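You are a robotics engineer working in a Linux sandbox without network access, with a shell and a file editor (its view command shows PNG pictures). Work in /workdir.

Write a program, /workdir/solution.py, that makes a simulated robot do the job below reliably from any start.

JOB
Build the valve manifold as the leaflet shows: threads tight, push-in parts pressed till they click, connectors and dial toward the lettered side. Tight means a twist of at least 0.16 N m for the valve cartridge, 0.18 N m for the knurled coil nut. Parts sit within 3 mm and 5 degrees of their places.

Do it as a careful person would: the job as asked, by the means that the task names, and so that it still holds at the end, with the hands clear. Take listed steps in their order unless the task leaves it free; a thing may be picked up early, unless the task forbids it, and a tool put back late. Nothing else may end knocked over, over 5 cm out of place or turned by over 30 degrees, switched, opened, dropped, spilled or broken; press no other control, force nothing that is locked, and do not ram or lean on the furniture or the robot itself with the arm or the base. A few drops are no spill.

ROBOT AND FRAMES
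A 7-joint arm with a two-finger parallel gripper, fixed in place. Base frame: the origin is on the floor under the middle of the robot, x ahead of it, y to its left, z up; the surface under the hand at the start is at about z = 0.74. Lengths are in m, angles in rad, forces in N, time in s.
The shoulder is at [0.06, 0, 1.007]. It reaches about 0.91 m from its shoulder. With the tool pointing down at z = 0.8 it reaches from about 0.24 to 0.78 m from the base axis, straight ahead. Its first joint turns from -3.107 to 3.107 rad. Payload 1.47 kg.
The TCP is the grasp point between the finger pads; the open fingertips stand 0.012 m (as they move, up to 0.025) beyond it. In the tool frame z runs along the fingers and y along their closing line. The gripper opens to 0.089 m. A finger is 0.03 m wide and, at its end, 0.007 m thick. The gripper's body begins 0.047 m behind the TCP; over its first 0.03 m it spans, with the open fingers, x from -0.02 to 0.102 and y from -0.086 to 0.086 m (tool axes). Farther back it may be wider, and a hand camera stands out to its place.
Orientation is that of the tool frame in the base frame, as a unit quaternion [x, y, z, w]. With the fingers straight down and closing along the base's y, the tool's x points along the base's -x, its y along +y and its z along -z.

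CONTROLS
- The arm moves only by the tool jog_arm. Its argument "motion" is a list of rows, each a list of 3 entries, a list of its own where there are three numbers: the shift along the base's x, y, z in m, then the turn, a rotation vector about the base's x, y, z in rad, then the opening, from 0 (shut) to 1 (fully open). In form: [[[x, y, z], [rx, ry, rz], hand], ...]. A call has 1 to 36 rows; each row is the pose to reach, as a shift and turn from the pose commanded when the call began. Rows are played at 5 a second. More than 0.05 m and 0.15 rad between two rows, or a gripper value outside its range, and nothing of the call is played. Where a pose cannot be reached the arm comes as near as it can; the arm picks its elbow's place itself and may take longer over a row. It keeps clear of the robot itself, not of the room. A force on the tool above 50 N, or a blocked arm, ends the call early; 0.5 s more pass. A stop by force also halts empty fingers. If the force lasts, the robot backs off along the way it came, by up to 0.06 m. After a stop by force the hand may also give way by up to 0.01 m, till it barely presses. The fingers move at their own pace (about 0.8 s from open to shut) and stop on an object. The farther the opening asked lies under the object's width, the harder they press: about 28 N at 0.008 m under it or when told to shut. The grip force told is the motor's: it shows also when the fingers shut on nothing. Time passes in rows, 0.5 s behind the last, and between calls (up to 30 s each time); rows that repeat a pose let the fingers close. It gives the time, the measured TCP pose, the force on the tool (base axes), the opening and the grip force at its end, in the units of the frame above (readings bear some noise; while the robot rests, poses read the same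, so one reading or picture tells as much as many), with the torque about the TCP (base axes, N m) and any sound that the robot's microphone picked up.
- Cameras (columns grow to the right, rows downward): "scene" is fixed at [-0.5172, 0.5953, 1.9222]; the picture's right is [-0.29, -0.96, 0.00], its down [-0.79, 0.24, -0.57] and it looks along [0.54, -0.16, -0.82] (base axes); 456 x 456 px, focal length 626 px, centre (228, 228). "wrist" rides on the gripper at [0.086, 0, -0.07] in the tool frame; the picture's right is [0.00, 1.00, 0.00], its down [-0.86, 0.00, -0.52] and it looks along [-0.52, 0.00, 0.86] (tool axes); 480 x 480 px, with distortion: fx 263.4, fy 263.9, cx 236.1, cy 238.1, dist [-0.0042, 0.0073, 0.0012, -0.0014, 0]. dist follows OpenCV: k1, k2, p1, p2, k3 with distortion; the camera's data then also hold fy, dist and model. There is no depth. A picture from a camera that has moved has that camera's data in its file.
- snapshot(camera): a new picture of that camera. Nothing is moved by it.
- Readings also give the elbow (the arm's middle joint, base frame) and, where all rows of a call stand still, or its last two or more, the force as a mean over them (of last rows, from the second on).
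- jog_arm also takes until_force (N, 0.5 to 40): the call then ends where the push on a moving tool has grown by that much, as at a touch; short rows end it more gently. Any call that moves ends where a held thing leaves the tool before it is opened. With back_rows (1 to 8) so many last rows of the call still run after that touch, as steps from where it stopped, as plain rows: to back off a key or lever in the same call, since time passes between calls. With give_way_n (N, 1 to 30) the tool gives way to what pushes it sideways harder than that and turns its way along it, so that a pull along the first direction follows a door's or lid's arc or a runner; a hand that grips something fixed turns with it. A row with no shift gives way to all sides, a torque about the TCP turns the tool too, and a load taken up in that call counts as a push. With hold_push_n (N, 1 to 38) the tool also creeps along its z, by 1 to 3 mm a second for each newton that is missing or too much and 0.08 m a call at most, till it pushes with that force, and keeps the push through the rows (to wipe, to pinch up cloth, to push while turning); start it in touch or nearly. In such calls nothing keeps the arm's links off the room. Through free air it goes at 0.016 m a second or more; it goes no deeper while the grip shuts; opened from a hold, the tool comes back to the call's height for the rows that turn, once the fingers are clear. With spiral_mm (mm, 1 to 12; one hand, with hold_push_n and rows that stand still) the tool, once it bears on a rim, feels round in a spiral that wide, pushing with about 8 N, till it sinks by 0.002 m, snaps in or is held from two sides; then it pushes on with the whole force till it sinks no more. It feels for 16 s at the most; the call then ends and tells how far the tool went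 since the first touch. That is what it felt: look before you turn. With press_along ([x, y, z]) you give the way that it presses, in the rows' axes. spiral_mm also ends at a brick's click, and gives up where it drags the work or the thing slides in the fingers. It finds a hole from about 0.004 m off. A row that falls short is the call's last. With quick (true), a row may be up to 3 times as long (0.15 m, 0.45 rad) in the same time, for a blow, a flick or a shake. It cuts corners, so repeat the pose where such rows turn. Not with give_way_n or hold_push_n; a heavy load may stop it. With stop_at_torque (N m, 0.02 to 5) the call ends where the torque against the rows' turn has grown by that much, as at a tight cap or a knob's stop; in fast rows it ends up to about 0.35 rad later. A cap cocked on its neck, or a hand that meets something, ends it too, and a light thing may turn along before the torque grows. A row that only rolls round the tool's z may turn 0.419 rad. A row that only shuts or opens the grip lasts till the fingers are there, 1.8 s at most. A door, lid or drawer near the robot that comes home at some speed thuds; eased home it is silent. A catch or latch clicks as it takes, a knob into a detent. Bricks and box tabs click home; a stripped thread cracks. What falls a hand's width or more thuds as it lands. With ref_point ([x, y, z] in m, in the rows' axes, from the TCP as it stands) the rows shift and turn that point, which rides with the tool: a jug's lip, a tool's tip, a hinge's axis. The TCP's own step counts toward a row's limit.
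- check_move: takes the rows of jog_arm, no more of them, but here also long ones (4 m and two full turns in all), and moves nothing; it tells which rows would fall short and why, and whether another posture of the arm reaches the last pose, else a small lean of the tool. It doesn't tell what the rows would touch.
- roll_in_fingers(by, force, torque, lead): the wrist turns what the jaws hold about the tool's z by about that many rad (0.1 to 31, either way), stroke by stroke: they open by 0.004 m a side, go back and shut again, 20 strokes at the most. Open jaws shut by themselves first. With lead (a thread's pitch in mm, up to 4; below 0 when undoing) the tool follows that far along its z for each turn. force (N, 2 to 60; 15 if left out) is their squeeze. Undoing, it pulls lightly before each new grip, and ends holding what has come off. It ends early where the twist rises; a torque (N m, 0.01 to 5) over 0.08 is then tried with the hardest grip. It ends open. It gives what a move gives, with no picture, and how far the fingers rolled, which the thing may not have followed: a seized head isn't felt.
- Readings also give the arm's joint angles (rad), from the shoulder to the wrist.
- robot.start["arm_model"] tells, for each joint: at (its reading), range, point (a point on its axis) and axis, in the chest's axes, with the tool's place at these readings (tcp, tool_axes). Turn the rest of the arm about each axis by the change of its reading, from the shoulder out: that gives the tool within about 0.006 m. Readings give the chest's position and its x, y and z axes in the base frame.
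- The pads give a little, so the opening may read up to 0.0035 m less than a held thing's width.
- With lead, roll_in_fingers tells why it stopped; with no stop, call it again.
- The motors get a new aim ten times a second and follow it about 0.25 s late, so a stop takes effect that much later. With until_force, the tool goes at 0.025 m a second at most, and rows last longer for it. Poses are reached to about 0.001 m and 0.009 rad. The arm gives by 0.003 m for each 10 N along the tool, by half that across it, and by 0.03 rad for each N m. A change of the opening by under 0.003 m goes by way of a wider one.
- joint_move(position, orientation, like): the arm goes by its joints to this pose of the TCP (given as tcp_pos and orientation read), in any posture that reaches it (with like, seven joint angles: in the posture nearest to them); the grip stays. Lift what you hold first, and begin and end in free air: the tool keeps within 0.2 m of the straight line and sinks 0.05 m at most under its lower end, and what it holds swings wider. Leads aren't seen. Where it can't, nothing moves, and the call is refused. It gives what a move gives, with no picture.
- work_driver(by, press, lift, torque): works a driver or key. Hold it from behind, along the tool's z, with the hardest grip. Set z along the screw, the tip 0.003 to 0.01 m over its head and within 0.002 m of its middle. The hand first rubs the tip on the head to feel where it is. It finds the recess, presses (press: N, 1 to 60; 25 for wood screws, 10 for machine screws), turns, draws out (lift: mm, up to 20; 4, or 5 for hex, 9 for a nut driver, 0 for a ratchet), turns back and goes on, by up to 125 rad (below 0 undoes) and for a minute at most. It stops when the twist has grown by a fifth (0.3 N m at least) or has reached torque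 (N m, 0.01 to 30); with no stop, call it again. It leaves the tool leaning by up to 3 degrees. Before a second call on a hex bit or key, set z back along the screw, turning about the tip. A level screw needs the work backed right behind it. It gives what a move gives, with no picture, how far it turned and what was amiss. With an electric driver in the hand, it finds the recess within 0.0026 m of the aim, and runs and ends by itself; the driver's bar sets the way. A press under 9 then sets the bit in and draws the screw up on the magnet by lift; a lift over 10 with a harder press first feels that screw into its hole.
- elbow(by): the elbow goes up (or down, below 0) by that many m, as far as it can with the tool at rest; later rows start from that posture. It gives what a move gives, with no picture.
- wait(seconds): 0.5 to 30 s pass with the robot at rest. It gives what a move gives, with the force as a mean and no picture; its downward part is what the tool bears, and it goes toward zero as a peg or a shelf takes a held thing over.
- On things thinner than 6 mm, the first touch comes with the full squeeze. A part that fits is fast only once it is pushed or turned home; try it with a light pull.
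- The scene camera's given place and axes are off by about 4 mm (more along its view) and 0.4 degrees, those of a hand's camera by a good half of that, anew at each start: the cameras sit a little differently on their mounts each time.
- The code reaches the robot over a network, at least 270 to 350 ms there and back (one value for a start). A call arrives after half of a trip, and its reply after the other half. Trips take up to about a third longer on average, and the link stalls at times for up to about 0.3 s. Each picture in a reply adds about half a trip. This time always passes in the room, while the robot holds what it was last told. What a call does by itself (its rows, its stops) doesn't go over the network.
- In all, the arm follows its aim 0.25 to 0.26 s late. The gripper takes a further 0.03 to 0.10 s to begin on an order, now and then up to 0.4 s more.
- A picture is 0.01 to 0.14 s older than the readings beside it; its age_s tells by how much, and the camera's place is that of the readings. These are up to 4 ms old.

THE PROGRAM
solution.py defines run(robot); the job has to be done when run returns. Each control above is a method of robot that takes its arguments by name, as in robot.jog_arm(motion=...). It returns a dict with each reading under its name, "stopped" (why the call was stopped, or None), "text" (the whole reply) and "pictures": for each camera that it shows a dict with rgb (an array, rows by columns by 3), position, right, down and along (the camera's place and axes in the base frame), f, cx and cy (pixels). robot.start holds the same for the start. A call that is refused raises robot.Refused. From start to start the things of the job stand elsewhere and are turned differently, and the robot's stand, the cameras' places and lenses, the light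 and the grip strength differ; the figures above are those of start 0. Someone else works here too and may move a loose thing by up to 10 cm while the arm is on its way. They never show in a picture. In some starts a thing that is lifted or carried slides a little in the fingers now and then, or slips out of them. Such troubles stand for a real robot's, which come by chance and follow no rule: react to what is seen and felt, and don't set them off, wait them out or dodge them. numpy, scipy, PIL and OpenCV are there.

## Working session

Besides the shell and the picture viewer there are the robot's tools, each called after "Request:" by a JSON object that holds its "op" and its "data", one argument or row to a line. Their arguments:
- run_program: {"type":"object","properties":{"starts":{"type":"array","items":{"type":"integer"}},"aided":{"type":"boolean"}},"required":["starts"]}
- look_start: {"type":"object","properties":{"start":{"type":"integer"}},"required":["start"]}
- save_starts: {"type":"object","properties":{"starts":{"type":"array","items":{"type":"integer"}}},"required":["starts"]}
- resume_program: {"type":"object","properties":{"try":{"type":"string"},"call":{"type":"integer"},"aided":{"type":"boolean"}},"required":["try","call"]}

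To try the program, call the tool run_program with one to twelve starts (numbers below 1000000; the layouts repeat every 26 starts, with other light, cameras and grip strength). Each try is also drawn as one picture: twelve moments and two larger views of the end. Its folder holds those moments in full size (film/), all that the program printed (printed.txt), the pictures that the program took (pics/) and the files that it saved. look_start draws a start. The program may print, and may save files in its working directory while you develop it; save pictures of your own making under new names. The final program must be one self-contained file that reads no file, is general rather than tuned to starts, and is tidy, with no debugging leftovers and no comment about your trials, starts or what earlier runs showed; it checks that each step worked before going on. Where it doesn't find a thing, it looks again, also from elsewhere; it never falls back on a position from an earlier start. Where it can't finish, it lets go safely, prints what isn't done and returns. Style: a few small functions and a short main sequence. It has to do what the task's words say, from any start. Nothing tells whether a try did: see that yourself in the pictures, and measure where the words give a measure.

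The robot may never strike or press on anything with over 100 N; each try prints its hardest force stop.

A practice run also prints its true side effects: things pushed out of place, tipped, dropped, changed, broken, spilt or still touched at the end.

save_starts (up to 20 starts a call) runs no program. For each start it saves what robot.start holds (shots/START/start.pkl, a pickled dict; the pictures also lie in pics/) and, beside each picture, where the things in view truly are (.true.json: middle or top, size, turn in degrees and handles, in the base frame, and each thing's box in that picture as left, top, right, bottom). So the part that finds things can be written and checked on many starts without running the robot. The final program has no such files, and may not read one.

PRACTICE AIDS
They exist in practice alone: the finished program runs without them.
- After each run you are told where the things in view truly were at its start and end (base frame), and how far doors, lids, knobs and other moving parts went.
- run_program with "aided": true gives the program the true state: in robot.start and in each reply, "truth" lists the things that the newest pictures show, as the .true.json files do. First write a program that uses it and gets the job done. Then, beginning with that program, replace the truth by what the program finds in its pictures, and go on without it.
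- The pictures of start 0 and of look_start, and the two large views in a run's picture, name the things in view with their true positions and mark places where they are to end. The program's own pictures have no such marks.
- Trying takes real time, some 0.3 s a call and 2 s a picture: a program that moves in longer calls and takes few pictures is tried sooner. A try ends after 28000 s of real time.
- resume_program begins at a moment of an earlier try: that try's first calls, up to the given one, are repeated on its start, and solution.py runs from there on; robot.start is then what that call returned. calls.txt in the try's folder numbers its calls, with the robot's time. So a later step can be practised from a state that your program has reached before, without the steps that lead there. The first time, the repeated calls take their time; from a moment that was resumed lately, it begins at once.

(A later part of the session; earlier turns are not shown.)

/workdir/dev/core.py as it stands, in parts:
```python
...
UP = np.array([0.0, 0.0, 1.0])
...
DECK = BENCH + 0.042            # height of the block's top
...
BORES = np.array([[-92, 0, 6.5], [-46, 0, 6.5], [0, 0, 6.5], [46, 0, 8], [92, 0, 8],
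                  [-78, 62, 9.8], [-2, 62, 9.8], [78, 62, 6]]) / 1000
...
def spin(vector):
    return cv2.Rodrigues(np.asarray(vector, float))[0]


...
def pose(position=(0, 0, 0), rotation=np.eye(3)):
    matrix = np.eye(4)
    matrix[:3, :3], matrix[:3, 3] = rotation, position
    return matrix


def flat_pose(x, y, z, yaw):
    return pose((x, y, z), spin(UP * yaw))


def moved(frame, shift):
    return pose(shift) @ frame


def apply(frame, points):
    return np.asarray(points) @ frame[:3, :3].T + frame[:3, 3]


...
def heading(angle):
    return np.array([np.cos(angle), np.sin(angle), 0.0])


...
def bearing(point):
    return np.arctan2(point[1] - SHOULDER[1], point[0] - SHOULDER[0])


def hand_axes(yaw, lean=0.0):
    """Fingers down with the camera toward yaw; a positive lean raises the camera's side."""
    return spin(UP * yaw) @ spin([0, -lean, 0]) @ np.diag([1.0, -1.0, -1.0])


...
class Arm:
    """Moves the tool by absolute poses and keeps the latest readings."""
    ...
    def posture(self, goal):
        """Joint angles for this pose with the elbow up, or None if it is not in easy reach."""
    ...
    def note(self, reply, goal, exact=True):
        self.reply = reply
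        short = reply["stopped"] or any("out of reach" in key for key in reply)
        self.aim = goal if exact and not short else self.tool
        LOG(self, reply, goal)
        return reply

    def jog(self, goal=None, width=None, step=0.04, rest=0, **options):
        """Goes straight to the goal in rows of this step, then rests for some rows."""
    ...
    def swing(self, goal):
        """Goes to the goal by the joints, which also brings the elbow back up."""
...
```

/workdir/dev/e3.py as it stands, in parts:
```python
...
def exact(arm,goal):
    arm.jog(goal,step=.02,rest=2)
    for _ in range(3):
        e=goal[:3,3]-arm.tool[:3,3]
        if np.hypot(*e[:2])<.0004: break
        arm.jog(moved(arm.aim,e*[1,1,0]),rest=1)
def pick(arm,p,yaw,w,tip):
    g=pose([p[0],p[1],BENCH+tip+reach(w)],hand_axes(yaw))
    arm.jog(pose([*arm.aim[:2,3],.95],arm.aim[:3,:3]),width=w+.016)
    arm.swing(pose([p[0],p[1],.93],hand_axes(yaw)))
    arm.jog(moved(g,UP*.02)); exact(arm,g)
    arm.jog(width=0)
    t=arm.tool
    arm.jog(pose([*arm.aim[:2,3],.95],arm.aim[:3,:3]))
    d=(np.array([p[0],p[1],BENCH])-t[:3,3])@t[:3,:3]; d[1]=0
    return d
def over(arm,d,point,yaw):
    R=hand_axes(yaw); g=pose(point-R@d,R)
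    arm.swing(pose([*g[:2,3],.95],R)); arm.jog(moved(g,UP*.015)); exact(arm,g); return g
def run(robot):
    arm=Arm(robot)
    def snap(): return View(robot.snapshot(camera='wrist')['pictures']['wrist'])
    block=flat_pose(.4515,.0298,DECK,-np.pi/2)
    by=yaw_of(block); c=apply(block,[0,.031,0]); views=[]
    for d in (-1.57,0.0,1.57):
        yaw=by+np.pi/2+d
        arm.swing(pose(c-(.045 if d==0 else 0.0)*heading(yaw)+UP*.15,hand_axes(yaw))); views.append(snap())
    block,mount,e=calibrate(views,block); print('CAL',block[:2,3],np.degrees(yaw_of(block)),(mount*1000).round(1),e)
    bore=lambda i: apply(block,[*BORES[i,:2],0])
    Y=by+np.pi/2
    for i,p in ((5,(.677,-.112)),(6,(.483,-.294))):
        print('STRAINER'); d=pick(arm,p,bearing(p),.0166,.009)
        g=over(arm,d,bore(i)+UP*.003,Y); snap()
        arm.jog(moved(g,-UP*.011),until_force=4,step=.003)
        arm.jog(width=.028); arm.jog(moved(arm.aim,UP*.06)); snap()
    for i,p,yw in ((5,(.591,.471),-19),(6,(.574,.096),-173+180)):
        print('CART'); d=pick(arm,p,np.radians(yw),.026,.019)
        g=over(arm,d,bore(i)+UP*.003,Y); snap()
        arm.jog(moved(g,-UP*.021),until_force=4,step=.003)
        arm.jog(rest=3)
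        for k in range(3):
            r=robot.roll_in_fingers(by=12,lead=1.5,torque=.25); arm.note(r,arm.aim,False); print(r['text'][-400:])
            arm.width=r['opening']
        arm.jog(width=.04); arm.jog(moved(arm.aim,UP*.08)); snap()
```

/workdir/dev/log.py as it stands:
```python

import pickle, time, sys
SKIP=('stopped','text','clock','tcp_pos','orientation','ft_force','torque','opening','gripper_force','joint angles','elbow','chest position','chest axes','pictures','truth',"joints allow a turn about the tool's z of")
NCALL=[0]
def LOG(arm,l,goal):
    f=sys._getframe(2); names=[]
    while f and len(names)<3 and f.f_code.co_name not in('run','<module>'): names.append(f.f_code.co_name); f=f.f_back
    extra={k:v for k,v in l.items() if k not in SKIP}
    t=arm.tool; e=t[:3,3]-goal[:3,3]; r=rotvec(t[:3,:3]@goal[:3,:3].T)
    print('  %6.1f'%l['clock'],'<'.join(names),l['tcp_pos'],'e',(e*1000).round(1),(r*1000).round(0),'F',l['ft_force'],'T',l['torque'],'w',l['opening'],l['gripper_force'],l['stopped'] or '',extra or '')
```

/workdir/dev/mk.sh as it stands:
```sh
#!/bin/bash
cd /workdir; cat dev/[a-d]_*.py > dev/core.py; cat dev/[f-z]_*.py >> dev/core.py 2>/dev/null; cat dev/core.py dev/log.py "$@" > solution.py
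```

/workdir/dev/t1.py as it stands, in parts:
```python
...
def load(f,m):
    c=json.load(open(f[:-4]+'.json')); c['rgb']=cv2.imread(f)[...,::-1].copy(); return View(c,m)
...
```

Request:
{"op": "run_program", "data": {
  "starts": [4],
  "aided": true
}}

```text
start 4: the program crashed; ended at 69 s after 43 calls; force stops 0; side effects: none; picture: runs/009_start4/film.png
truly, at the start (base frame, m): gauze strainer middle [0.677, -0.112, 0.749], turned 3.0 degrees; solenoid coil middle [0.666, -0.203, 0.76], turned 92.0 degrees; gauze strainer middle [0.483, -0.294, 0.749], turned -9.0 degrees; solenoid coil middle [0.352, -0.301, 0.76], turned -73.0 degrees; steel poppet middle [0.375, -0.021, 0.751], turned -57.0 degrees; steel poppet middle [0.339, -0.004, 0.751], turned 47.0 degrees; valve cartridge middle [0.591, 0.471, 0.778], turned -19.0 degrees; knurled coil nut middle [0.299, -0.12, 0.747], turned -99.0 degrees; coil connector middle [0.631, -0.064, 0.757], turned 17.0 degrees; valve cartridge middle [0.574, 0.096, 0.778], turned -173.0 degrees; knurled coil nut middle [0.553, -0.227, 0.747], turned 21.0 degrees; coil connector middle [0.515, -0.338, 0.757], turned 144.0 degrees; brass bung middle [0.371, 0.196, 0.752], turned -39.0 degrees; brass bung middle [0.58, -0.04, 0.752], turned -131.0 degrees; red dust stopper middle [0.588, 0.286, 0.751], turned -22.0 degrees; red dust stopper middle [0.298, 0.288, 0.751], turned 147.0 degrees
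truly, at the end (base frame, m): gauze strainer middle [0.513, 0.109, 0.755], turned 26.0 degrees; solenoid coil middle [0.666, -0.203, 0.76], turned 92.0 degrees; gauze strainer middle [0.513, 0.032, 0.755], turned 4.0 degrees; solenoid coil middle [0.352, -0.301, 0.76], turned -73.0 degrees; steel poppet middle [0.375, -0.021, 0.751], turned -57.0 degrees; steel poppet middle [0.339, -0.004, 0.751], turned 47.0 degrees; knurled coil nut middle [0.299, -0.12, 0.747], turned -99.0 degrees; coil connector middle [0.631, -0.064, 0.757], turned 17.0 degrees; valve cartridge middle [0.574, 0.096, 0.778], turned -173.0 degrees; knurled coil nut middle [0.553, -0.227, 0.747], turned 21.0 degrees; coil connector middle [0.515, -0.338, 0.757], turned 144.0 degrees; brass bung middle [0.371, 0.196, 0.752], turned -39.0 degrees; brass bung middle [0.58, -0.04, 0.752], turned -131.0 degrees; red dust stopper middle [0.298, 0.288, 0.751], turned 147.0 degrees; red dust stopper middle [0.613, 0.139, 0.751], turned 58.0 degrees; small pressure gauge middle [0.416, 0.492, 0.773], turned -154.0 degrees
 -0.4  0.2] [ 0.  0. -0.] F [-0.1, -0.5, 0.3] T [-0.01, -0.02, -0.01] w 0.0156 22.9  {'mean force': [-0.32, 0.03, 0.15]}
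    54.0 jog<pick [0.4821, -0.2938, 0.9511] e [-0.6 -0.2  1.1] [ 1.  2. -0.] F [0.6, 0.3, 0.0] T [0.02, 0.01, 0.01] w 0.0156 22.5  
    56.0 swing<over [0.5134, 0.0326, 0.9506] e [0.3 0.6 0.6] [ 0. -2. -2.] F [-0.3, 0.0, -0.1] T [-0.02, 0.0, -0.02] w 0.0156 22.5  
    57.5 jog<over [0.5138, 0.0311, 0.8341] e [ 0.7 -0.9 -0.1] [ 0. -2. -4.] F [0.4, -0.1, 0.3] T [0.02, -0.03, -0.01] w 0.0156 22.9  
    58.9 jog<exact<over [0.5138, 0.0312, 0.8197] e [ 0.7 -0.8  0.5] [ 0. -4. -4.] F [-0.5, 0.0, 1.0] T [-0.03, 0.0, -0.01] w 0.0156 23.0  {'mean force': [0.25, -0.04, -0.11]}
    60.1 jog<exact<over [0.5129, 0.0324, 0.8196] e [ 0.4 -0.5  0.4] [ 0. -4. -4.] F [-0.5, -0.3, 0.3] T [-0.01, 0.0, -0.03] w 0.0156 22.9  
    61.4 jog<exact<over [0.5129, 0.0323, 0.8195] e [ 0.2 -0.2  0.3] [ 0. -4. -4.] F [0.3, -1.2, 0.6] T [0.0, -0.03, 0.01] w 0.0156 22.8  
    63.5 jog [0.5133, 0.0317, 0.8147] e [ 0.2 -0.3  6.5] [ 0. -4. -4.] F [-1.9, 0.2, -0.6] T [0.02, 0.0, 0.02] w 0.0156 22.7 stopped in row 4: the force on the tool changed by as much as was asked; the commanded pose now lies on the row's line, as far along as the tool got {'stopped in row 4': "the force on the tool changed by as much as was asked; the commanded pose now lies on the row's line, as far along as the tool got"}
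    64.7 jog [0.5135, 0.0326, 0.8147] e [0.2 0.9 0. ] [0. 0. 0.] F [1.0, -0.6, 0.2] T [0.05, 0.0, 0.0] w 0.0279 0.1  {'mean force': [-0.07, -0.24, -0.17]}
    66.7 jog [0.5133, 0.0327, 0.8741] e [ 0.   1.  -0.6] [0. 0. 0.] F [0.3, 0.4, -0.5] T [0.02, -0.02, 0.0] w 0.0279 0.1  
CART
    68.4 jog<pick [0.5124, 0.0325, 0.948] e [-0.9  0.8 -2. ] [ 0.  0. -2.] F [-1.0, 0.2, -0.9] T [-0.02, -0.01, -0.01] w 0.0418 0.0  
Traceback (most recent call last):
  File "solution.py", line 425, in run
    print('CART'); d=pick(arm,p,np.radians(yw),.026,.019)
                     ~~~~^^^^^^^^^^^^^^^^^^^^^^^^^^^^^^^^
  File "solution.py", line 398, in pick
    arm.swing(pose([p[0],p[1],.93],hand_axes(yaw)))
    ~~~~~~~~~^^^^^^^^^^^^^^^^^^^^^^^^^^^^^^^^^^^^^^
  File "solution.py", line 258, in swing
    raise Trouble("a place is out of reach")
<run_path>.Trouble: a place is out of reach
```

```bash
cd /workdir; cut -c1-220 runs/009_start4/printed.txt | head -34; cat runs/009_start4/calls.txt | head -50 | cut -c1-100 | tail -12; ls runs/009_start4/pics
```

```text
     5.5 swing [0.4827, 0.0298, 0.9323] e [ 0.2 -0.   0.3] [ 1.  1. -4.] F [-0.2, 0.1, 0.2] T [-0.02, 0.04, -0.04] w 0.0889 0.1  
     8.8 swing [0.4376, 0.0299, 0.9323] e [0.1 0.1 0.3] [0. 0. 4.] F [-0.5, 0.2, -0.3] T [0.02, -0.03, -0.06] w 0.0889 0.1  
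    12.0 swing [0.483, 0.0297, 0.9322] e [ 0.5 -0.1  0.2] [-3.  0.  2.] F [0.4, 0.2, -0.5] T [0.04, -0.01, -0.01] w 0.0889 0.1  
CAL [0.45155685 0.02979235] -89.78073895250435 [-1.2 -1.3  1.1 -7.5  4.3 -2.6] 0.37560774023485133
STRAINER
    14.8 jog<pick [0.4821, 0.0294, 0.9496] e [-0.4 -0.4 -0.4] [-1. -1. -2.] F [0.1, 0.4, -0.4] T [-0.01, -0.01, 0.03] w 0.033 0.0  
    17.6 swing<pick [0.6775, -0.1121, 0.9299] e [ 0.5 -0.1 -0.1] [ 2.  4. -1.] F [-0.4, 0.9, 0.4] T [0.02, -0.02, 0.0] w 0.033 0.1  
    19.3 jog<pick [0.6768, -0.1118, 0.7941] e [-0.2  0.2  0.1] [1. 6. 3.] F [0.6, -0.8, 0.8] T [-0.01, -0.01, 0.03] w 0.033 0.1  
    20.9 jog<exact<pick [0.6766, -0.1119, 0.7739] e [-0.4  0.1 -0.1] [0. 4. 3.] F [0.0, -0.2, -0.3] T [0.01, -0.01, 0.02] w 0.033 0.1  {'mean force': [-0.05, 0.16, -0.3]}
    22.1 jog<exact<pick [0.6766, -0.1119, 0.7739] e [-0.8  0.2 -0.1] [0. 4. 3.] F [-0.2, -0.1, -0.8] T [-0.01, 0.0, -0.03] w 0.033 0.1  
    23.4 jog<exact<pick [0.6773, -0.112, 0.7739] e [-0.5  0.2 -0.1] [0. 4. 3.] F [-0.2, -0.2, 0.1] T [0.02, -0.01, -0.01] w 0.033 0.0  
    24.8 jog<pick [0.6773, -0.1121, 0.774] e [-0.5  0.1  0. ] [0. 4. 3.] F [-0.3, 0.2, 0.0] T [-0.02, 0.02, 0.03] w 0.0163 23.1  {'mean force': [0.49, 0.02, 0.07]}
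    27.4 jog<pick [0.6775, -0.112, 0.9491] e [-0.3  0.2 -0.9] [0. 4. 3.] F [0.4, 0.7, 0.5] T [0.0, -0.02, 0.01] w 0.0163 22.7  
    29.4 swing<over [0.513, 0.1078, 0.9494] e [-0.4 -0.2 -0.6] [2. 2. 0.] F [0.5, 0.0, -0.9] T [0.01, 0.01, -0.01] w 0.0163 22.9  
    30.8 jog<over [0.5141, 0.1075, 0.8331] e [ 0.7 -0.5 -0.9] [ 2.  0. -2.] F [0.5, 0.6, 0.7] T [0.01, -0.02, -0.02] w 0.0163 23.2  
    33.0 jog<exact<over [0.5132, 0.1074, 0.8188] e [-0.2 -0.6 -0.2] [2. 2. 0.] F [0.5, -0.8, 0.0] T [0.0, 0.02, 0.01] w 0.0163 22.6  {'mean force': [0.11, 0.03, -0.07]}
    34.2 jog<exact<over [0.5133, 0.1084, 0.8187] e [-0.4 -0.3 -0.3] [2. 2. 0.] F [0.6, 0.4, -0.6] T [0.02, 0.0, -0.02] w 0.0163 22.8  
    36.3 jog [0.5136, 0.1085, 0.8076] e [ 0.2  0.5 -0.4] [2. 2. 0.] F [-0.3, 1.0, 0.1] T [0.02, 0.03, -0.01] w 0.0163 23.2  
    37.5 jog [0.5135, 0.1085, 0.8077] e [ 0.1  0.5 -0.3] [2. 2. 0.] F [-0.4, -0.3, -0.1] T [0.0, -0.01, -0.01] w 0.0284 0.1  {'mean force': [-0.35, -0.3, -0.05]}
    38.7 jog [0.5136, 0.109, 0.8674] e [ 0.2  1.  -0.6] [ 2.  2. -2.] F [-0.6, 0.2, -0.3] T [0.05, 0.01, 0.0] w 0.0284 0.1  
STRAINER
    40.6 jog<pick [0.5132, 0.1079, 0.9497] e [-0.2 -0.1 -0.3] [2. 2. 0.] F [0.2, -0.1, -0.5] T [0.0, 0.02, 0.0] w 0.0324 0.1  
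    43.1 swing<pick [0.484, -0.2926, 0.9302] e [1.  1.4 0.2] [-3.  3. -0.] F [0.2, 0.6, -1.4] T [-0.01, -0.02, 0.02] w 0.0324 0.1  
    45.5 jog<pick [0.4841, -0.2938, 0.7939] e [ 1.1  0.2 -0.1] [ 0.  0. -0.] F [0.4, -0.2, 0.2] T [-0.05, 0.02, 0.01] w 0.0324 0.0  
    47.1 jog<exact<pick [0.4834, -0.2942, 0.774] e [ 0.4 -0.2  0. ] [ 0.  0. -0.] F [0.3, 0.1, -0.7] T [0.02, 0.03, 0.0] w 0.0324 0.1  {'mean force': [-0.03, -0.06, 0.08]}
    48.4 jog<exact<pick [0.4835, -0.2942, 0.7742] e [ 0.9 -0.4  0.2] [ 0.  0. -0.] F [-0.3, -0.9, 0.3] T [-0.01, -0.01, 0.03] w 0.0324 0.1  
    49.6 jog<exact<pick [0.4824, -0.294, 0.7742] e [ 0.3 -0.4  0.2] [ 0.  0. -0.] F [1.0, -0.1, -0.5] T [0.01, -0.01, 0.02] w 0.0324 0.0  
    50.8 jog<exact<pick [0.4825, -0.294, 0.7742] e [-0.2 -0.4  0.2] [ 0.  0. -0.] F [-0.1, 0.2, 1.2] T [-0.02, -0.04, -0.01] w 0.0324 0.0  
    52.2 jog<pick [0.4825, -0.294, 0.7742] e [-0.2 -0.4  0.2] [ 0.  0. -0.] F [-0.1, -0.5, 0.3] T [-0.01, -0.02, -0.01] w 0.0156 22.9  {'mean force': [-0.32, 0.03, 0.15]}
    54.0 jog<pick [0.4821, -0.2938, 0.9511] e [-0.6 -0.2  1.1] [ 1.  2. -0.] F [0.6, 0.3, 0.0] T [0.02, 0.01, 0.01] w 0.0156 22.5  
    56.0 swing<over [0.5134, 0.0326, 0.9506] e [0.3 0.6 0.6] [ 0. -2. -2.] F [-0.3, 0.0, -0.1] T [-0.02, 0.0, -0.02] w 0.0156 22.5  
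    57.5 jog<over [0.5138, 0.0311, 0.8341] e [ 0.7 -0.9 -0.1] [ 0. -2. -4.] F [0.4, -0.1, 0.3] T [0.02, -0.03, -0.01] w 0.0156 22.9  
    58.9 jog<exact<over [0.5138, 0.0312, 0.8197] e [ 0.7 -0.8  0.5] [ 0. -4. -4.] F [-0.5, 0.0, 1.0] T [-0.03, 0.0, -0.01] w 0.0156 23.0  {'mean force': [0.25, -0.04, -0.11]}
    60.1 jog<exact<over [0.5129, 0.0324, 0.8196] e [ 0.4 -0.5  0.4] [ 0. -4. -4.] F [-0.5, -0.3, 0.3] T [-0.01, 0.0, -0.03] w 0.0156 22.9  
32 54.0 s jog_arm
33 56.0 s joint_move
34 57.5 s jog_arm
35 58.9 s jog_arm
36 60.1 s jog_arm
37 61.4 s jog_arm
38 61.7 s snapshot
39 63.5 s jog_arm
40 64.7 s jog_arm
41 66.7 s jog_arm
42 67.0 s snapshot
43 68.4 s jog_arm
000_scene.json
000_scene.png
000_wrist.json
000_wrist.png
003_wrist.json
003_wrist.png
005_wrist.json
005_wrist.png
008_wrist.json
008_wrist.png
024_wrist.json
024_wrist.png
029_wrist.json
029_wrist.png
048_wrist.json
048_wrist.png
053_wrist.json
053_wrist.png
```

```bash
cd /workdir; python - <<'E'
s=open('dev/e3.py').read()
head=s[:s.index('def run')]
head=head.replace("arm.swing(pose([p[0],p[1],.93],hand_axes(yaw)))","""h=pose([p[0],p[1],.93],hand_axes(yaw))
    while arm.posture(h) is None: h=moved(h,-.02*heading(bearing(p)))
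    arm.swing(h); arm.jog(moved(g,UP*.09))""").replace("arm.jog(pose([*arm.aim[:2,3],.95],arm.aim[:3,:3]))\n","arm.jog(moved(g,UP*.09)); arm.jog(h)\n")
head=head.replace("    arm.jog(goal,step=.02,rest=2)\n    for _ in range(3):","    arm.jog(goal,step=.02,rest=2)\n    for _ in range(1):")
head+='''
block=flat_pose(.4515,.0298,DECK,-np.pi/2); by=-np.pi/2; Y=0.0
bore=lambda i: apply(block,[*BORES[i,:2],0])
def begin(robot):
    if 'arm_model' not in robot.start: robot.start['arm_model']=pickle.load(open('/workdir/shots/4/start.pkl','rb'))['arm_model']
    arm=Arm(robot); arm.width=robot.start['opening']
    return arm,lambda: robot.snapshot(camera='wrist')
'''
open('dev/eh.py','w').write(head)
open('dev/e4.py','w').write('''
def run(robot):
    print(robot.start.keys())
    arm,snap=begin(robot)
    for i,p,yw in ((6,(.574,.096),-173+180),(5,(.591,.471),-19+60)):
        print('CART'); d=pick(arm,p,np.radians(yw),.026,.019)
        g=over(arm,d,bore(i)+UP*.003,Y); snap()
        arm.jog(moved(g,-UP*.021),until_force=4,step=.003)
        arm.jog(rest=3)
        for k in range(3):
            r=robot.roll_in_fingers(by=12,lead=1.5,torque=.25); arm.note(r,arm.aim,False); print(r['text'][:400])
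            arm.width=r['opening']
        arm.jog(width=.04); arm.jog(moved(arm.aim,UP*.08)); snap()
''')
E
dev/mk.sh dev/eh.py dev/e4.py
```

```text
(no output)
```

Request:
{"op": "resume_program", "data": {
  "try": "009_start4",
  "call": 41,
  "aided": true
}}

```text
start 4: the program ran to its end; ended at 366 s after 43 calls; force stops 0; side effects: none; picture: runs/010_start4/film.png
truly, at the start (base frame, m): gauze strainer middle [0.677, -0.112, 0.749], turned 3.0 degrees; solenoid coil middle [0.666, -0.203, 0.76], turned 92.0 degrees; gauze strainer middle [0.483, -0.294, 0.749], turned -9.0 degrees; solenoid coil middle [0.352, -0.301, 0.76], turned -73.0 degrees; steel poppet middle [0.375, -0.021, 0.751], turned -57.0 degrees; steel poppet middle [0.339, -0.004, 0.751], turned 47.0 degrees; valve cartridge middle [0.591, 0.471, 0.778], turned -19.0 degrees; knurled coil nut middle [0.299, -0.12, 0.747], turned -99.0 degrees; coil connector middle [0.631, -0.064, 0.757], turned 17.0 degrees; valve cartridge middle [0.574, 0.096, 0.778], turned -173.0 degrees; knurled coil nut middle [0.553, -0.227, 0.747], turned 21.0 degrees; coil connector middle [0.515, -0.338, 0.757], turned 144.0 degrees; brass bung middle [0.371, 0.196, 0.752], turned -39.0 degrees; brass bung middle [0.58, -0.04, 0.752], turned -131.0 degrees; red dust stopper middle [0.588, 0.286, 0.751], turned -22.0 degrees; red dust stopper middle [0.298, 0.288, 0.751], turned 147.0 degrees
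truly, at the end (base frame, m): solenoid coil middle [0.666, -0.203, 0.76], turned 92.0 degrees; solenoid coil middle [0.352, -0.301, 0.76], turned -73.0 degrees; steel poppet middle [0.375, -0.021, 0.751], turned -57.0 degrees; steel poppet middle [0.339, -0.004, 0.751], turned 47.0 degrees; valve cartridge middle [0.513, 0.108, 0.804], turned 158.0 degrees; knurled coil nut middle [0.299, -0.12, 0.747], turned -99.0 degrees; coil connector middle [0.631, -0.064, 0.757], turned 17.0 degrees; valve cartridge middle [0.513, 0.032, 0.804], turned 35.0 degrees; knurled coil nut middle [0.553, -0.227, 0.747], turned 21.0 degrees; coil connector middle [0.515, -0.338, 0.757], turned 144.0 degrees; brass bung middle [0.371, 0.196, 0.752], turned -39.0 degrees; brass bung middle [0.58, -0.04, 0.752], turned -131.0 degrees; red dust stopper middle [0.298, 0.288, 0.751], turned 147.0 degrees; red dust stopper middle [0.613, 0.139, 0.751], turned 58.0 degrees; small pressure gauge middle [0.416, 0.492, 0.773], turned -154.0 degrees; machined manifold block middle [0.485, 0.03, 0.761], turned -90.0 degrees
 pose now lies on the row's line, as far along as the tool got {'stopped in row 4': "the force on the tool changed by as much as was asked; the commanded pose now lies on the row's line, as far along as the tool got"}
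   224.6 jog [0.5132, 0.1074, 0.8248] e [ 0.  -0.9  1. ] [ 0. -2.  0.] F [-0.7, 1.2, -0.2] T [0.03, -0.02, -0.03] w 0.026 23.3  {'mean force': [-0.22, 0.6, -0.79]}
   271.4  [0.5147, 0.1094, 0.823] e [ 1.5  1.1 -0.8] [ -2.   1. 514.] F [0.3, -0.1, -0.1] T [0.01, -0.1, 0.0] w 0.014 23.1 the grip shut on nothing {'mean force': [1.01, -0.14, 1.49], 'fingers rolled': 8.901, 'strokes': 4}
clock: 271.4
tcp_pos: [0.5147, 0.1094, 0.823]
orientation: [0.967, 0.254, -0.001, 0.002]
ft_force: [0.3, -0.1, -0.1]
mean force: [1.01, -0.14, 1.49]
torque: [0.01, -0.1, 0.0]
opening: 0.014
gripper_force: 23.1
joint angles: [0.155, 0.211, 0.084, 2.234, -0.033, 0.698, -0.251]
elbow: [0.1689, 0.0202, 1.2841]
chest position: [0.0001, 0.0001, 1.0069]
chest axes: [[1.0, 0.0, 0.0], [0.0, 1.0, 0.0], [0.0
   310.8  [0.5131, 0.1082, 0.8205] e [-1.6 -1.2 -2.5] [  -12.   -12. -2573.] F [-0.7, -0.8, -0.4] T [-0.03, 0.02, 0.03] w 0.0217 0.1  {'mean force': [0.01, 0.22, -0.13], 'fingers rolled': 12.008, 'strokes': 5}
clock: 310.8
tcp_pos: [0.5131, 0.1082, 0.8205]
orientation: [-0.515, 0.857, -0.001, -0.005]
ft_force: [-0.7, -0.8, -0.4]
mean force: [0.01, 0.22, -0.13]
torque: [-0.03, 0.02, 0.03]
opening: 0.0217
gripper_force: 0.1
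joint angles: [0.405, 0.218, -0.171, 2.232, 0.049, 0.703, 2.26]
elbow: [0.1669, 0.0388, 1.2813]
chest position: [0.0001, 0.0001, 1.0069]
chest axes: [[1.0, 0.0, 0.0], [0.0, 1.0, 0.0], 
   362.8  [0.5144, 0.107, 0.8212] e [ 1.3 -1.2  0.7] [  2.   7. 579.] F [0.6, 0.5, -0.1] T [0.04, 0.02, 0.01] w 0.0217 0.1  {'mean force': [-0.3, -0.01, 0.17], 'fingers rolled': 12.008, 'strokes': 5}
clock: 362.8
tcp_pos: [0.5144, 0.107, 0.8212]
orientation: [0.738, -0.674, 0.0, 0.007]
ft_force: [0.6, 0.5, -0.1]
mean force: [-0.3, -0.01, 0.17]
torque: [0.04, 0.02, 0.01]
opening: 0.0217
gripper_force: 0.1
joint angles: [0.332, 0.218, -0.099, 2.227, 0.021, 0.709, 1.698]
elbow: [0.1658, 0.0307, 1.285]
chest position: [0.0001, 0.0001, 1.0069]
chest axes: [[1.0, 0.0, 0.0], [0.0, 1.0, 0.0], [0.0, 0.
   364.0 jog [0.5144, 0.107, 0.8213] e [0.  0.  0.1] [0. 0. 0.] F [0.1, 0.5, -0.4] T [0.01, -0.04, 0.04] w 0.0399 0.1  {'mean force': [0.02, -0.09, 0.28]}
   365.2 jog [0.5153, 0.1071, 0.9011] e [ 0.9  0.1 -0.1] [ 1. -1.  0.] F [-0.8, -0.5, 0.1] T [0.0, 0.04, -0.01] w 0.0399 0.1
```

```bash
cd /workdir; grep -E "^  |CART|dict" runs/010_start4/printed.txt | sed "s/the commanded pose now.*//" | cut -c1-330
```

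```text
dict_keys(['stopped', 'text', 'clock', 'tcp_pos', 'orientation', 'ft_force', 'torque', 'opening', 'gripper_force', 'joint angles', 'elbow', "joints allow a turn about the tool's z of", 'chest position', 'chest axes', 'truth', 'pictures', 'arm_model'])
CART
    65.3 jog<pick [0.5132, 0.0318, 0.9502] e [0.1 0.2 0.2] [0. 0. 0.] F [0.1, 0.1, 0.5] T [0.0, 0.01, 0.0] w 0.042 0.1  
    67.6 swing<pick [0.5739, 0.0951, 0.9298] e [-0.1 -0.9 -0.2] [-2. -2. -4.] F [0.6, 0.1, 0.0] T [0.01, -0.01, 0.0] w 0.042 0.0  
    69.5 jog<pick [0.5741, 0.0963, 0.875] e [0.1 0.3 1.1] [-2. -2. -4.] F [0.4, 0.2, -0.6] T [0.04, -0.01, -0.01] w 0.042 0.1  
    70.9 jog<pick [0.574, 0.0954, 0.8039] e [ 0.  -0.6  0. ] [-2. -0. -4.] F [-0.2, -0.8, -0.6] T [-0.03, -0.01, 0.0] w 0.042 0.1  
    72.5 jog<exact<pick [0.5738, 0.0956, 0.7838] e [-0.2 -0.4 -0.1] [-2. -0. -4.] F [-0.4, 0.7, 0.5] T [-0.01, 0.0, 0.02] w 0.042 0.1  {'mean force': [0.09, 0.08, -0.15]}
    73.7 jog<exact<pick [0.5738, 0.0969, 0.7841] e [-0.4  0.5  0.2] [-2. -2. -4.] F [0.4, -0.5, 0.0] T [-0.02, 0.02, 0.0] w 0.042 0.0  
    75.2 jog<pick [0.5738, 0.0968, 0.7841] e [-0.4  0.4  0.2] [-2. -2.  4.] F [0.8, 0.4, 0.4] T [0.0, 0.0, 0.03] w 0.0262 23.3  {'mean force': [0.3, -0.24, 0.45]}
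    76.6 jog<pick [0.5728, 0.0949, 0.873] e [-1.2 -1.1 -0.9] [-2.  2.  4.] F [-0.2, -0.3, -1.9] T [0.02, -0.02, 0.01] w 0.0262 22.7  
    77.8 jog<pick [0.5732, 0.0958, 0.9291] e [-0.8 -0.2 -0.9] [-2.  2.  4.] F [-0.3, -0.9, -2.1] T [0.0, -0.04, 0.02] w 0.0262 22.7  
    79.1 swing<over [0.5131, 0.0308, 0.9507] e [-0.4 -1.   0.7] [ 2. -4. -2.] F [0.8, 0.0, -0.3] T [0.01, 0.01, 0.0] w 0.0262 23.9  
    80.5 jog<over [0.5153, 0.032, 0.8458] e [1.8 0.2 1.7] [ 0. -4. -2.] F [0.6, 0.2, -1.1] T [0.0, 0.02, -0.02] w 0.0262 23.2  
    81.9 jog<exact<over [0.514, 0.0318, 0.8299] e [0.5 0.  0.8] [ 0. -2. -2.] F [-0.4, 0.4, -1.4] T [0.02, 0.02, 0.02] w 0.0262 22.8  {'mean force': [0.36, 0.12, -1.85]}
    83.1 jog<exact<over [0.5141, 0.0318, 0.83] e [1.1 0.  0.9] [ 0. -2.  0.] F [0.2, 0.4, -1.5] T [0.0, -0.02, 0.0] w 0.0262 23.2  
    85.3 jog [0.5132, 0.032, 0.8234] e [-0.3  0.2 15.3] [ 0. -2.  0.] F [0.0, -0.8, -0.6] T [0.03, 0.01, -0.01] w 0.0262 22.8 stopped in row 4: the force on the tool changed by as much as was asked; 
    86.9 jog [0.5132, 0.032, 0.8234] e [0. 0. 0.] [0. 0. 0.] F [-0.4, 0.2, -0.3] T [-0.02, 0.01, 0.01] w 0.0262 22.6  {'mean force': [-0.54, 0.13, -0.37]}
   123.0  [0.5133, 0.0327, 0.8237] e [0.1 0.7 0.3] [ -0.  -6. 334.] F [0.9, 0.0, -0.4] T [0.01, -0.06, 0.03] w 0.0139 22.5 the grip shut on nothing {'mean force': [1.25, 0.74, 0.62], 'fingers rolled': 5.934, 'strokes': 3}
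   162.7  [0.5126, 0.0325, 0.8215] e [-0.7 -0.2 -2.2] [ 8.000e+00 -1.000e+00 -2.584e+03] F [0.8, -0.2, 0.5] T [-0.02, -0.01, 0.0] w 0.0217 0.1  {'mean force': [-0.03, -0.15, 0.12], 'fingers rolled': 12.008, 'strokes': 5}
   195.8  [0.5127, 0.0327, 0.8212] e [ 0.1  0.2 -0.3] [  -3.   -0. 2300.] F [0.2, 0.3, 0.2] T [0.05, 0.02, 0.0] w 0.0217 0.1 it turns too hard, or the strokes slip, at about 0.17 N m {'mean force': [-0.12, 0.13, -0.01], 'fingers rolled': 3.718, 'strokes': 4}
   197.2 jog [0.5127, 0.0327, 0.8212] e [0. 0. 0.] [0. 0. 0.] F [0.3, 0.4, 0.2] T [-0.03, -0.02, -0.01] w 0.0401 0.0  {'mean force': [-0.21, 0.19, -0.03]}
   198.4 jog [0.5121, 0.0325, 0.8999] e [-0.6 -0.2 -1.3] [-0.  2.  0.] F [-0.1, 0.0, 0.1] T [0.01, -0.03, -0.02] w 0.0401 0.1  
CART
   200.6 jog<pick [0.5124, 0.0325, 0.9502] e [-0.3 -0.2  0.2] [ 0. -2. -0.] F [0.0, 0.0, 0.8] T [-0.01, 0.03, 0.01] w 0.0421 0.0  
   203.9 swing<pick [0.577, 0.4569, 0.9307] e [ 1.  -0.8  0.7] [ 1.  3. -1.] F [-0.4, -0.8, 0.3] T [0.01, -0.03, -0.01] w 0.0421 0.0  
   205.2 jog<pick [0.5921, 0.4709, 0.8756] e [ 1.1 -0.1  1.7] [ 4. -0.  2.] F [-0.5, 0.7, 0.9] T [-0.04, 0.07, 0.04] w 0.0421 0.1  
   207.1 jog<pick [0.591, 0.4711, 0.8042] e [0.  0.1 0.3] [3. 3. 2.] F [-0.6, 0.3, 0.4] T [-0.01, 0.0, 0.05] w 0.0421 0.1  
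   208.7 jog<exact<pick [0.591, 0.4708, 0.7839] e [ 0.  -0.2  0. ] [3. 3. 2.] F [-1.1, 0.1, 0.3] T [0.0, 0.0, -0.02] w 0.0421 0.1  {'mean force': [0.01, -0.14, -0.2]}
   210.2 jog<pick [0.591, 0.4708, 0.7839] e [ 0.  -0.2  0. ] [3. 3. 2.] F [0.4, 0.5, 0.1] T [-0.03, 0.02, 0.04] w 0.026 22.6  {'mean force': [0.13, -0.25, -0.17]}
   212.3 jog<pick [0.5913, 0.4703, 0.8724] e [ 0.3 -0.7 -1.5] [3. 3. 2.] F [-0.3, 0.0, -1.2] T [-0.02, 0.0, -0.02] w 0.026 22.5  
   214.3 jog<pick [0.5762, 0.4576, 0.9301] e [ 0.2 -0.1  0.1] [3. 3. 2.] F [0.6, -0.1, -0.7] T [0.02, -0.01, -0.01] w 0.026 22.9  
   216.8 swing<over [0.5134, 0.1072, 0.9503] e [ 0.1 -0.6  0.3] [2. 0. 0.] F [0.4, -0.6, -0.8] T [0.0, 0.01, -0.02] w 0.026 23.0  
   218.2 jog<over [0.5141, 0.1084, 0.8446] e [0.8 0.6 0.7] [-2.  0.  0.] F [-0.2, 0.0, -2.1] T [0.0, 0.04, 0.02] w 0.026 23.0  
   219.6 jog<exact<over [0.5137, 0.1084, 0.8293] e [0.4 0.6 0.4] [-2.  0.  0.] F [0.0, 0.0, -1.9] T [0.03, -0.06, 0.01] w 0.026 22.4  {'mean force': [-0.14, -0.09, -1.22]}
   220.8 jog<exact<over [0.5133, 0.1074, 0.8295] e [0.3 0.2 0.6] [-2.  0.  0.] F [0.7, 1.0, -1.8] T [0.01, 0.0, -0.03] w 0.026 22.6  
   223.0 jog [0.5132, 0.1083, 0.8238] e [-0.1  0.5 15.9] [-2.  2.  0.] F [-1.0, 0.4, -1.0] T [0.06, 0.01, 0.0] w 0.026 22.6 stopped in row 4: the force on the tool changed by as much as was asked; 
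   224.6 jog [0.5132, 0.1074, 0.8248] e [ 0.  -0.9  1. ] [ 0. -2.  0.] F [-0.7, 1.2, -0.2] T [0.03, -0.02, -0.03] w 0.026 23.3  {'mean force': [-0.22, 0.6, -0.79]}
   271.4  [0.5147, 0.1094, 0.823] e [ 1.5  1.1 -0.8] [ -2.   1. 514.] F [0.3, -0.1, -0.1] T [0.01, -0.1, 0.0] w 0.014 23.1 the grip shut on nothing {'mean force': [1.01, -0.14, 1.49], 'fingers rolled': 8.901, 'strokes': 4}
   310.8  [0.5131, 0.1082, 0.8205] e [-1.6 -1.2 -2.5] [  -12.   -12. -2573.] F [-0.7, -0.8, -0.4] T [-0.03, 0.02, 0.03] w 0.0217 0.1  {'mean force': [0.01, 0.22, -0.13], 'fingers rolled': 12.008, 'strokes': 5}
   362.8  [0.5144, 0.107, 0.8212] e [ 1.3 -1.2  0.7] [  2.   7. 579.] F [0.6, 0.5, -0.1] T [0.04, 0.02, 0.01] w 0.0217 0.1  {'mean force': [-0.3, -0.01, 0.17], 'fingers rolled': 12.008, 'strokes': 5}
   364.0 jog [0.5144, 0.107, 0.8213] e [0.  0.  0.1] [0. 0. 0.] F [0.1, 0.5, -0.4] T [0.01, -0.04, 0.04] w 0.0399 0.1  {'mean force': [0.02, -0.09, 0.28]}
   365.2 jog [0.5153, 0.1071, 0.9011] e [ 0.9  0.1 -0.1] [ 1. -1.  0.] F [-0.8, -0.5, 0.1] T [0.0, 0.04, -0.01] w 0.0399 0.1  
```

View /workdir/runs/010_start4/film.png

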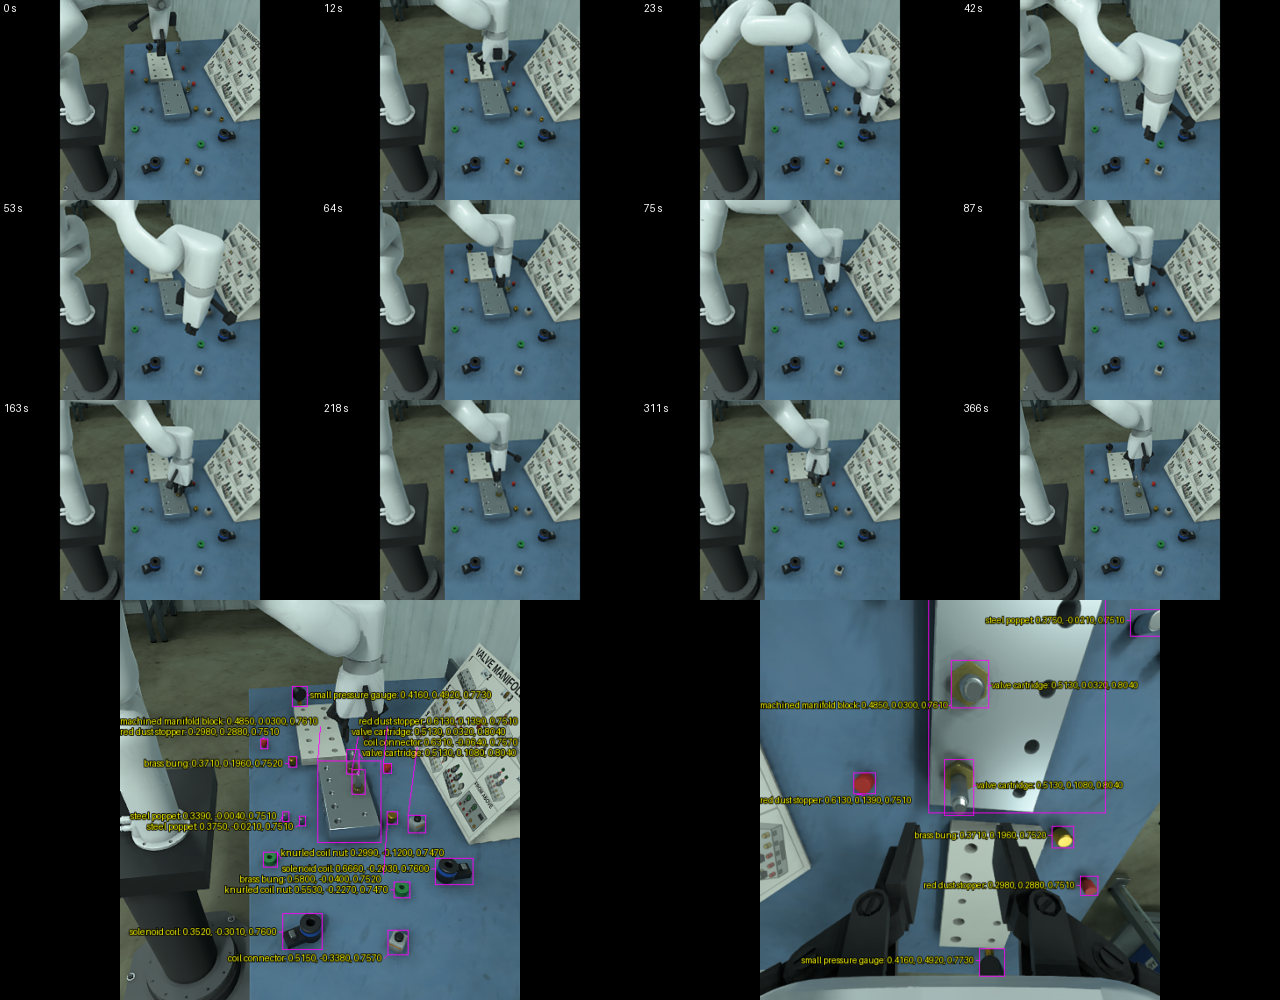

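```bash
cd /workdir; sed -n '38,60p' runs/010_start4/calls.txt
python - <<'E'
s=open('dev/log.py').read()
s=s.replace("extra={k:v for k,v in l.items() if k not in SKIP}","extra={k:v for k,v in l.items() if k not in SKIP and not k.startswith('stopped in')}")
s=s.replace("l['stopped'] or ''","(l['stopped'] or '').split('; the commanded')[0]")
s=s.replace("(e*1000).round(1),(r*1000).round(0)","'%.1f %.1f %.1f'%tuple(e*1000),'r %.0f %.0f %.0f'%tuple(r*1000)")
open('dev/log.py','w').write(s)
E
cat > dev/e4.py <<'E'
def run(robot):
    arm,snap=begin(robot)
    g=moved(arm.aim,0*UP)
    for k in range(6):
        arm.jog(moved(arm.aim,-UP*.003),until_force=12,step=.001,rest=2)
    for k in range(3):
        r=robot.roll_in_fingers(by=25,lead=1.5,torque=.25); arm.note(r,arm.aim,False)
        arm.width=r['opening']
        if r['stopped']: break
    arm.jog(width=0,rest=2)
    for k in range(8):
        arm.jog(arm.aim@pose(rotation=spin(UP*.04)),rest=2)
E
dev/mk.sh dev/eh.py dev/e4.py
```

```text
38 59.7 s snapshot
39 61.5 s jog_arm
40 62.7 s jog_arm
41 63.9 s jog_arm
42 65.3 s jog_arm
43 67.6 s joint_move
44 69.5 s jog_arm
45 70.9 s jog_arm
46 72.5 s jog_arm
47 73.7 s jog_arm
48 75.2 s jog_arm
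49 76.6 s jog_arm
50 77.8 s jog_arm
51 79.1 s joint_move
52 80.5 s jog_arm
53 81.9 s jog_arm
54 83.1 s jog_arm
55 83.5 s snapshot
56 85.3 s jog_arm
57 86.9 s jog_arm
58 123.0 s roll_in_fingers
59 162.7 s roll_in_fingers
60 195.8 s roll_in_fingers
```

Request:
{"op": "resume_program", "data": {
  "try": "010_start4",
  "call": 55,
  "aided": true
}}

```text
start 4: the program ran to its end; ended at 189 s after 17 calls; force stops 0; side effects: cartridge1 is still touched; picture: runs/011_start4/film.png
truly, at the start (base frame, m): gauze strainer middle [0.677, -0.112, 0.749], turned 3.0 degrees; solenoid coil middle [0.666, -0.203, 0.76], turned 92.0 degrees; gauze strainer middle [0.483, -0.294, 0.749], turned -9.0 degrees; solenoid coil middle [0.352, -0.301, 0.76], turned -73.0 degrees; steel poppet middle [0.375, -0.021, 0.751], turned -57.0 degrees; steel poppet middle [0.339, -0.004, 0.751], turned 47.0 degrees; valve cartridge middle [0.591, 0.471, 0.778], turned -19.0 degrees; knurled coil nut middle [0.299, -0.12, 0.747], turned -99.0 degrees; coil connector middle [0.631, -0.064, 0.757], turned 17.0 degrees; valve cartridge middle [0.574, 0.096, 0.778], turned -173.0 degrees; knurled coil nut middle [0.553, -0.227, 0.747], turned 21.0 degrees; coil connector middle [0.515, -0.338, 0.757], turned 144.0 degrees; brass bung middle [0.371, 0.196, 0.752], turned -39.0 degrees; brass bung middle [0.58, -0.04, 0.752], turned -131.0 degrees; red dust stopper middle [0.588, 0.286, 0.751], turned -22.0 degrees; red dust stopper middle [0.298, 0.288, 0.751], turned 147.0 degrees
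truly, at the end (base frame, m): solenoid coil middle [0.666, -0.203, 0.76], turned 92.0 degrees; solenoid coil middle [0.352, -0.301, 0.76], turned -73.0 degrees; steel poppet middle [0.375, -0.021, 0.751], turned -57.0 degrees; steel poppet middle [0.339, -0.004, 0.751], turned 47.0 degrees; knurled coil nut middle [0.299, -0.12, 0.747], turned -99.0 degrees; coil connector middle [0.631, -0.064, 0.757], turned 17.0 degrees; valve cartridge middle [0.513, 0.032, 0.804], turned 179.0 degrees; knurled coil nut middle [0.553, -0.227, 0.747], turned 21.0 degrees; coil connector middle [0.515, -0.338, 0.757], turned 144.0 degrees; brass bung middle [0.371, 0.196, 0.752], turned -39.0 degrees; brass bung middle [0.58, -0.04, 0.752], turned -131.0 degrees; red dust stopper middle [0.298, 0.288, 0.751], turned 147.0 degrees; red dust stopper middle [0.613, 0.139, 0.751], turned 58.0 degrees; small pressure gauge middle [0.416, 0.492, 0.773], turned -154.0 degrees; machined manifold block middle [0.485, 0.03, 0.761], turned -90.0 degrees; leaflet middle [0.816, 0.086, 0.873], turned -87.0 degrees
.02, -0.01, 0.02] w 0.0258 0.0  {'mean force': [0.19, -0.09, 0.23]}
    88.0 jog [0.5136, 0.0319, 0.8214] e 0.2 0.5 0.4 r 2 0 0 F [0.0, 1.0, 1.5] T [0.03, -0.02, -0.05] w 0.0264 1.0  {'mean force': [0.09, 1.22, 1.44]}
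    90.0 jog [0.5132, 0.0323, 0.8171] e -0.2 0.9 -0.9 r 0 0 0 F [-0.2, -0.1, 1.1] T [0.01, -0.01, -0.01] w 0.0261 0.0  {'mean force': [0.24, 0.51, 0.75]}
    92.0 jog [0.5134, 0.0324, 0.8146] e 0.0 1.0 -0.4 r 0 0 0 F [0.7, -0.4, 0.2] T [0.0, 0.01, -0.01] w 0.0261 0.3  {'mean force': [0.05, 0.28, 0.37]}
    94.1 jog [0.5139, 0.032, 0.8118] e 0.5 0.6 -0.2 r 0 0 0 F [-0.1, 0.2, 1.0] T [0.0, -0.03, -0.02] w 0.0261 0.4  {'mean force': [0.25, 0.63, 0.52]}
   155.8  [0.5131, 0.0322, 0.8077] e -0.3 0.8 -4.3 r 14 9 -2802 F [-0.4, -0.7, -0.1] T [-0.03, -0.01, 0.0] w 0.0394 0.1  {'mean force': [-0.29, -0.07, -0.02], 'fingers rolled': 18.5, 'strokes': 7}
   176.1  [0.5128, 0.0322, 0.808] e -0.3 0.0 0.3 r -23 -10 2850 F [0.4, -0.2, -0.3] T [0.03, -0.01, 0.01] w 0.0394 0.0 the twist at the wrist rose to the torque asked for {'mean force': [0.1, 0.23, 0.07], 'fingers rolled': 0.192, 'strokes': 2}
   177.9 jog [0.5128, 0.0322, 0.808] e 0.0 0.0 0.0 r 0 0 0 F [-0.5, 0.5, 0.7] T [-0.01, 0.0, 0.01] w 0.0259 23.2  {'mean force': [-0.08, 0.12, 0.09]}
   179.4 jog [0.5128, 0.0322, 0.808] e 0.0 0.0 0.0 r -0 -2 12 F [0.0, -0.8, 0.3] T [0.02, 0.01, 0.23] w 0.0259 23.3  {'mean force': [-0.07, -0.18, -0.07]}
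   180.8 jog [0.5129, 0.0322, 0.808] e 0.1 0.0 0.0 r -0 -2 12 F [0.7, -0.5, -1.0] T [0.0, -0.02, 0.43] w 0.0259 23.2  {'mean force': [0.21, -0.4, -0.1]}
   182.2 jog [0.5131, 0.0322, 0.808] e 0.3 0.0 0.0 r -0 -2 22 F [1.0, -0.1, 0.6] T [0.0, -0.04, 0.57] w 0.0266 22.8  {'mean force': [0.49, -0.97, -0.18]}
   183.6 jog [0.5131, 0.0322, 0.808] e 0.3 0.0 0.0 r -3 -2 16 F [0.5, -0.6, 0.1] T [-0.02, 0.0, 0.59] w 0.027 22.2  {'mean force': [0.48, -0.75, -0.18]}
   185.0 jog [0.5132, 0.0322, 0.808] e 0.4 0.0 0.0 r -3 -2 14 F [-0.4, -0.8, 0.4] T [0.01, -0.01, 0.49] w 0.0276 22.3  {'mean force': [0.07, -0.58, 0.07]}
   186.4 jog [0.5132, 0.0322, 0.808] e 0.4 0.0 0.0 r -3 -2 18 F [-0.2, 0.5, 0.1] T [0.01, 0.0, 0.44] w 0.0282 22.6  {'mean force': [0.29, -0.18, -0.07]}
   187.9 jog [0.5133, 0.0322, 0.8079] e 0.5 0.0 -0.1 r -3 -2 18 F [-0.8, -0.5, 0.0] T [0.02, 0.01, 0.46] w 0.0285 22.6  {'mean force': [-0.02, -0.52, 0.0]}
   189.3 jog [0.5127, 0.0323, 0.8079] e -0.1 0.1 -0.1 r -6 -3 19 F [1.9, -0.8, 0.3] T [-0.04, -0.01, 0.43] w 0.0286 22.6  {'mean force': [1.72, -0.36, 0.06]}
```

```bash
cd /workdir; sed -i "s/arm=Arm(robot); arm.width=robot.start\['opening'\]/arm=Arm(robot); arm.width=robot.start['opening']*(robot.start['gripper_force']<5)/" dev/eh.py
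cat > dev/e4.py <<'E'
def clear(arm,w):
    arm.jog(width=w); arm.jog(moved(arm.aim,UP*.08))
def probe(arm,n,lim=25,d=.002):
    for k in range(n):
        r=arm.jog(moved(arm.aim,-UP*d),step=.001,rest=2)
        if r['mean force'][2]>lim: break
def run(robot):
    arm,snap=begin(robot)
    probe(arm,11,12)
    def tight(t):
        for k in range(4):
            r=robot.roll_in_fingers(by=25,lead=1.5,torque=t); arm.note(r,arm.aim,False)
            arm.width=r['opening']
            if r['stopped']: break
    tight(.25); clear(arm,.04)
    for i,p in ((3,(.375,-.021)),(4,(.339,-.004))):
        print('POPPET'); d=pick(arm,p,np.radians(-25+90*0),.0136,.011)
        g=over(arm,d,bore(i)+UP*.002,Y); snap()
        arm.jog(moved(g,-UP*.012),until_force=8,step=.003)
        clear(arm,.024); snap()
    for i,p in ((3,(.371,.196)),(4,(.58,-.04))):
        print('BUNG'); d=pick(arm,p,bearing(p),.0208,.012)
        g=over(arm,d,bore(i)+UP*.002,Y); snap()
        if i==3: probe(arm,10)
        else: arm.jog(rest=3,hold_push_n=25,spiral_mm=3)
        clear(arm,.03); snap()
    for i,p in ((0,(.588,.286)),(1,(.298,.288)),(2,(.613,.139))):
        print('STOPPER'); d=pick(arm,p,bearing(p),.0188,.011)
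        g=over(arm,d,bore(i)+UP*.002+(i==2)*np.array([.002,.001,0]),Y); snap()
        if i==0: probe(arm,10)
        else: arm.jog(rest=3,hold_push_n=25,spiral_mm=3)
        clear(arm,.03); snap()
E
dev/mk.sh dev/eh.py dev/e4.py
```

```text
(no output)
```

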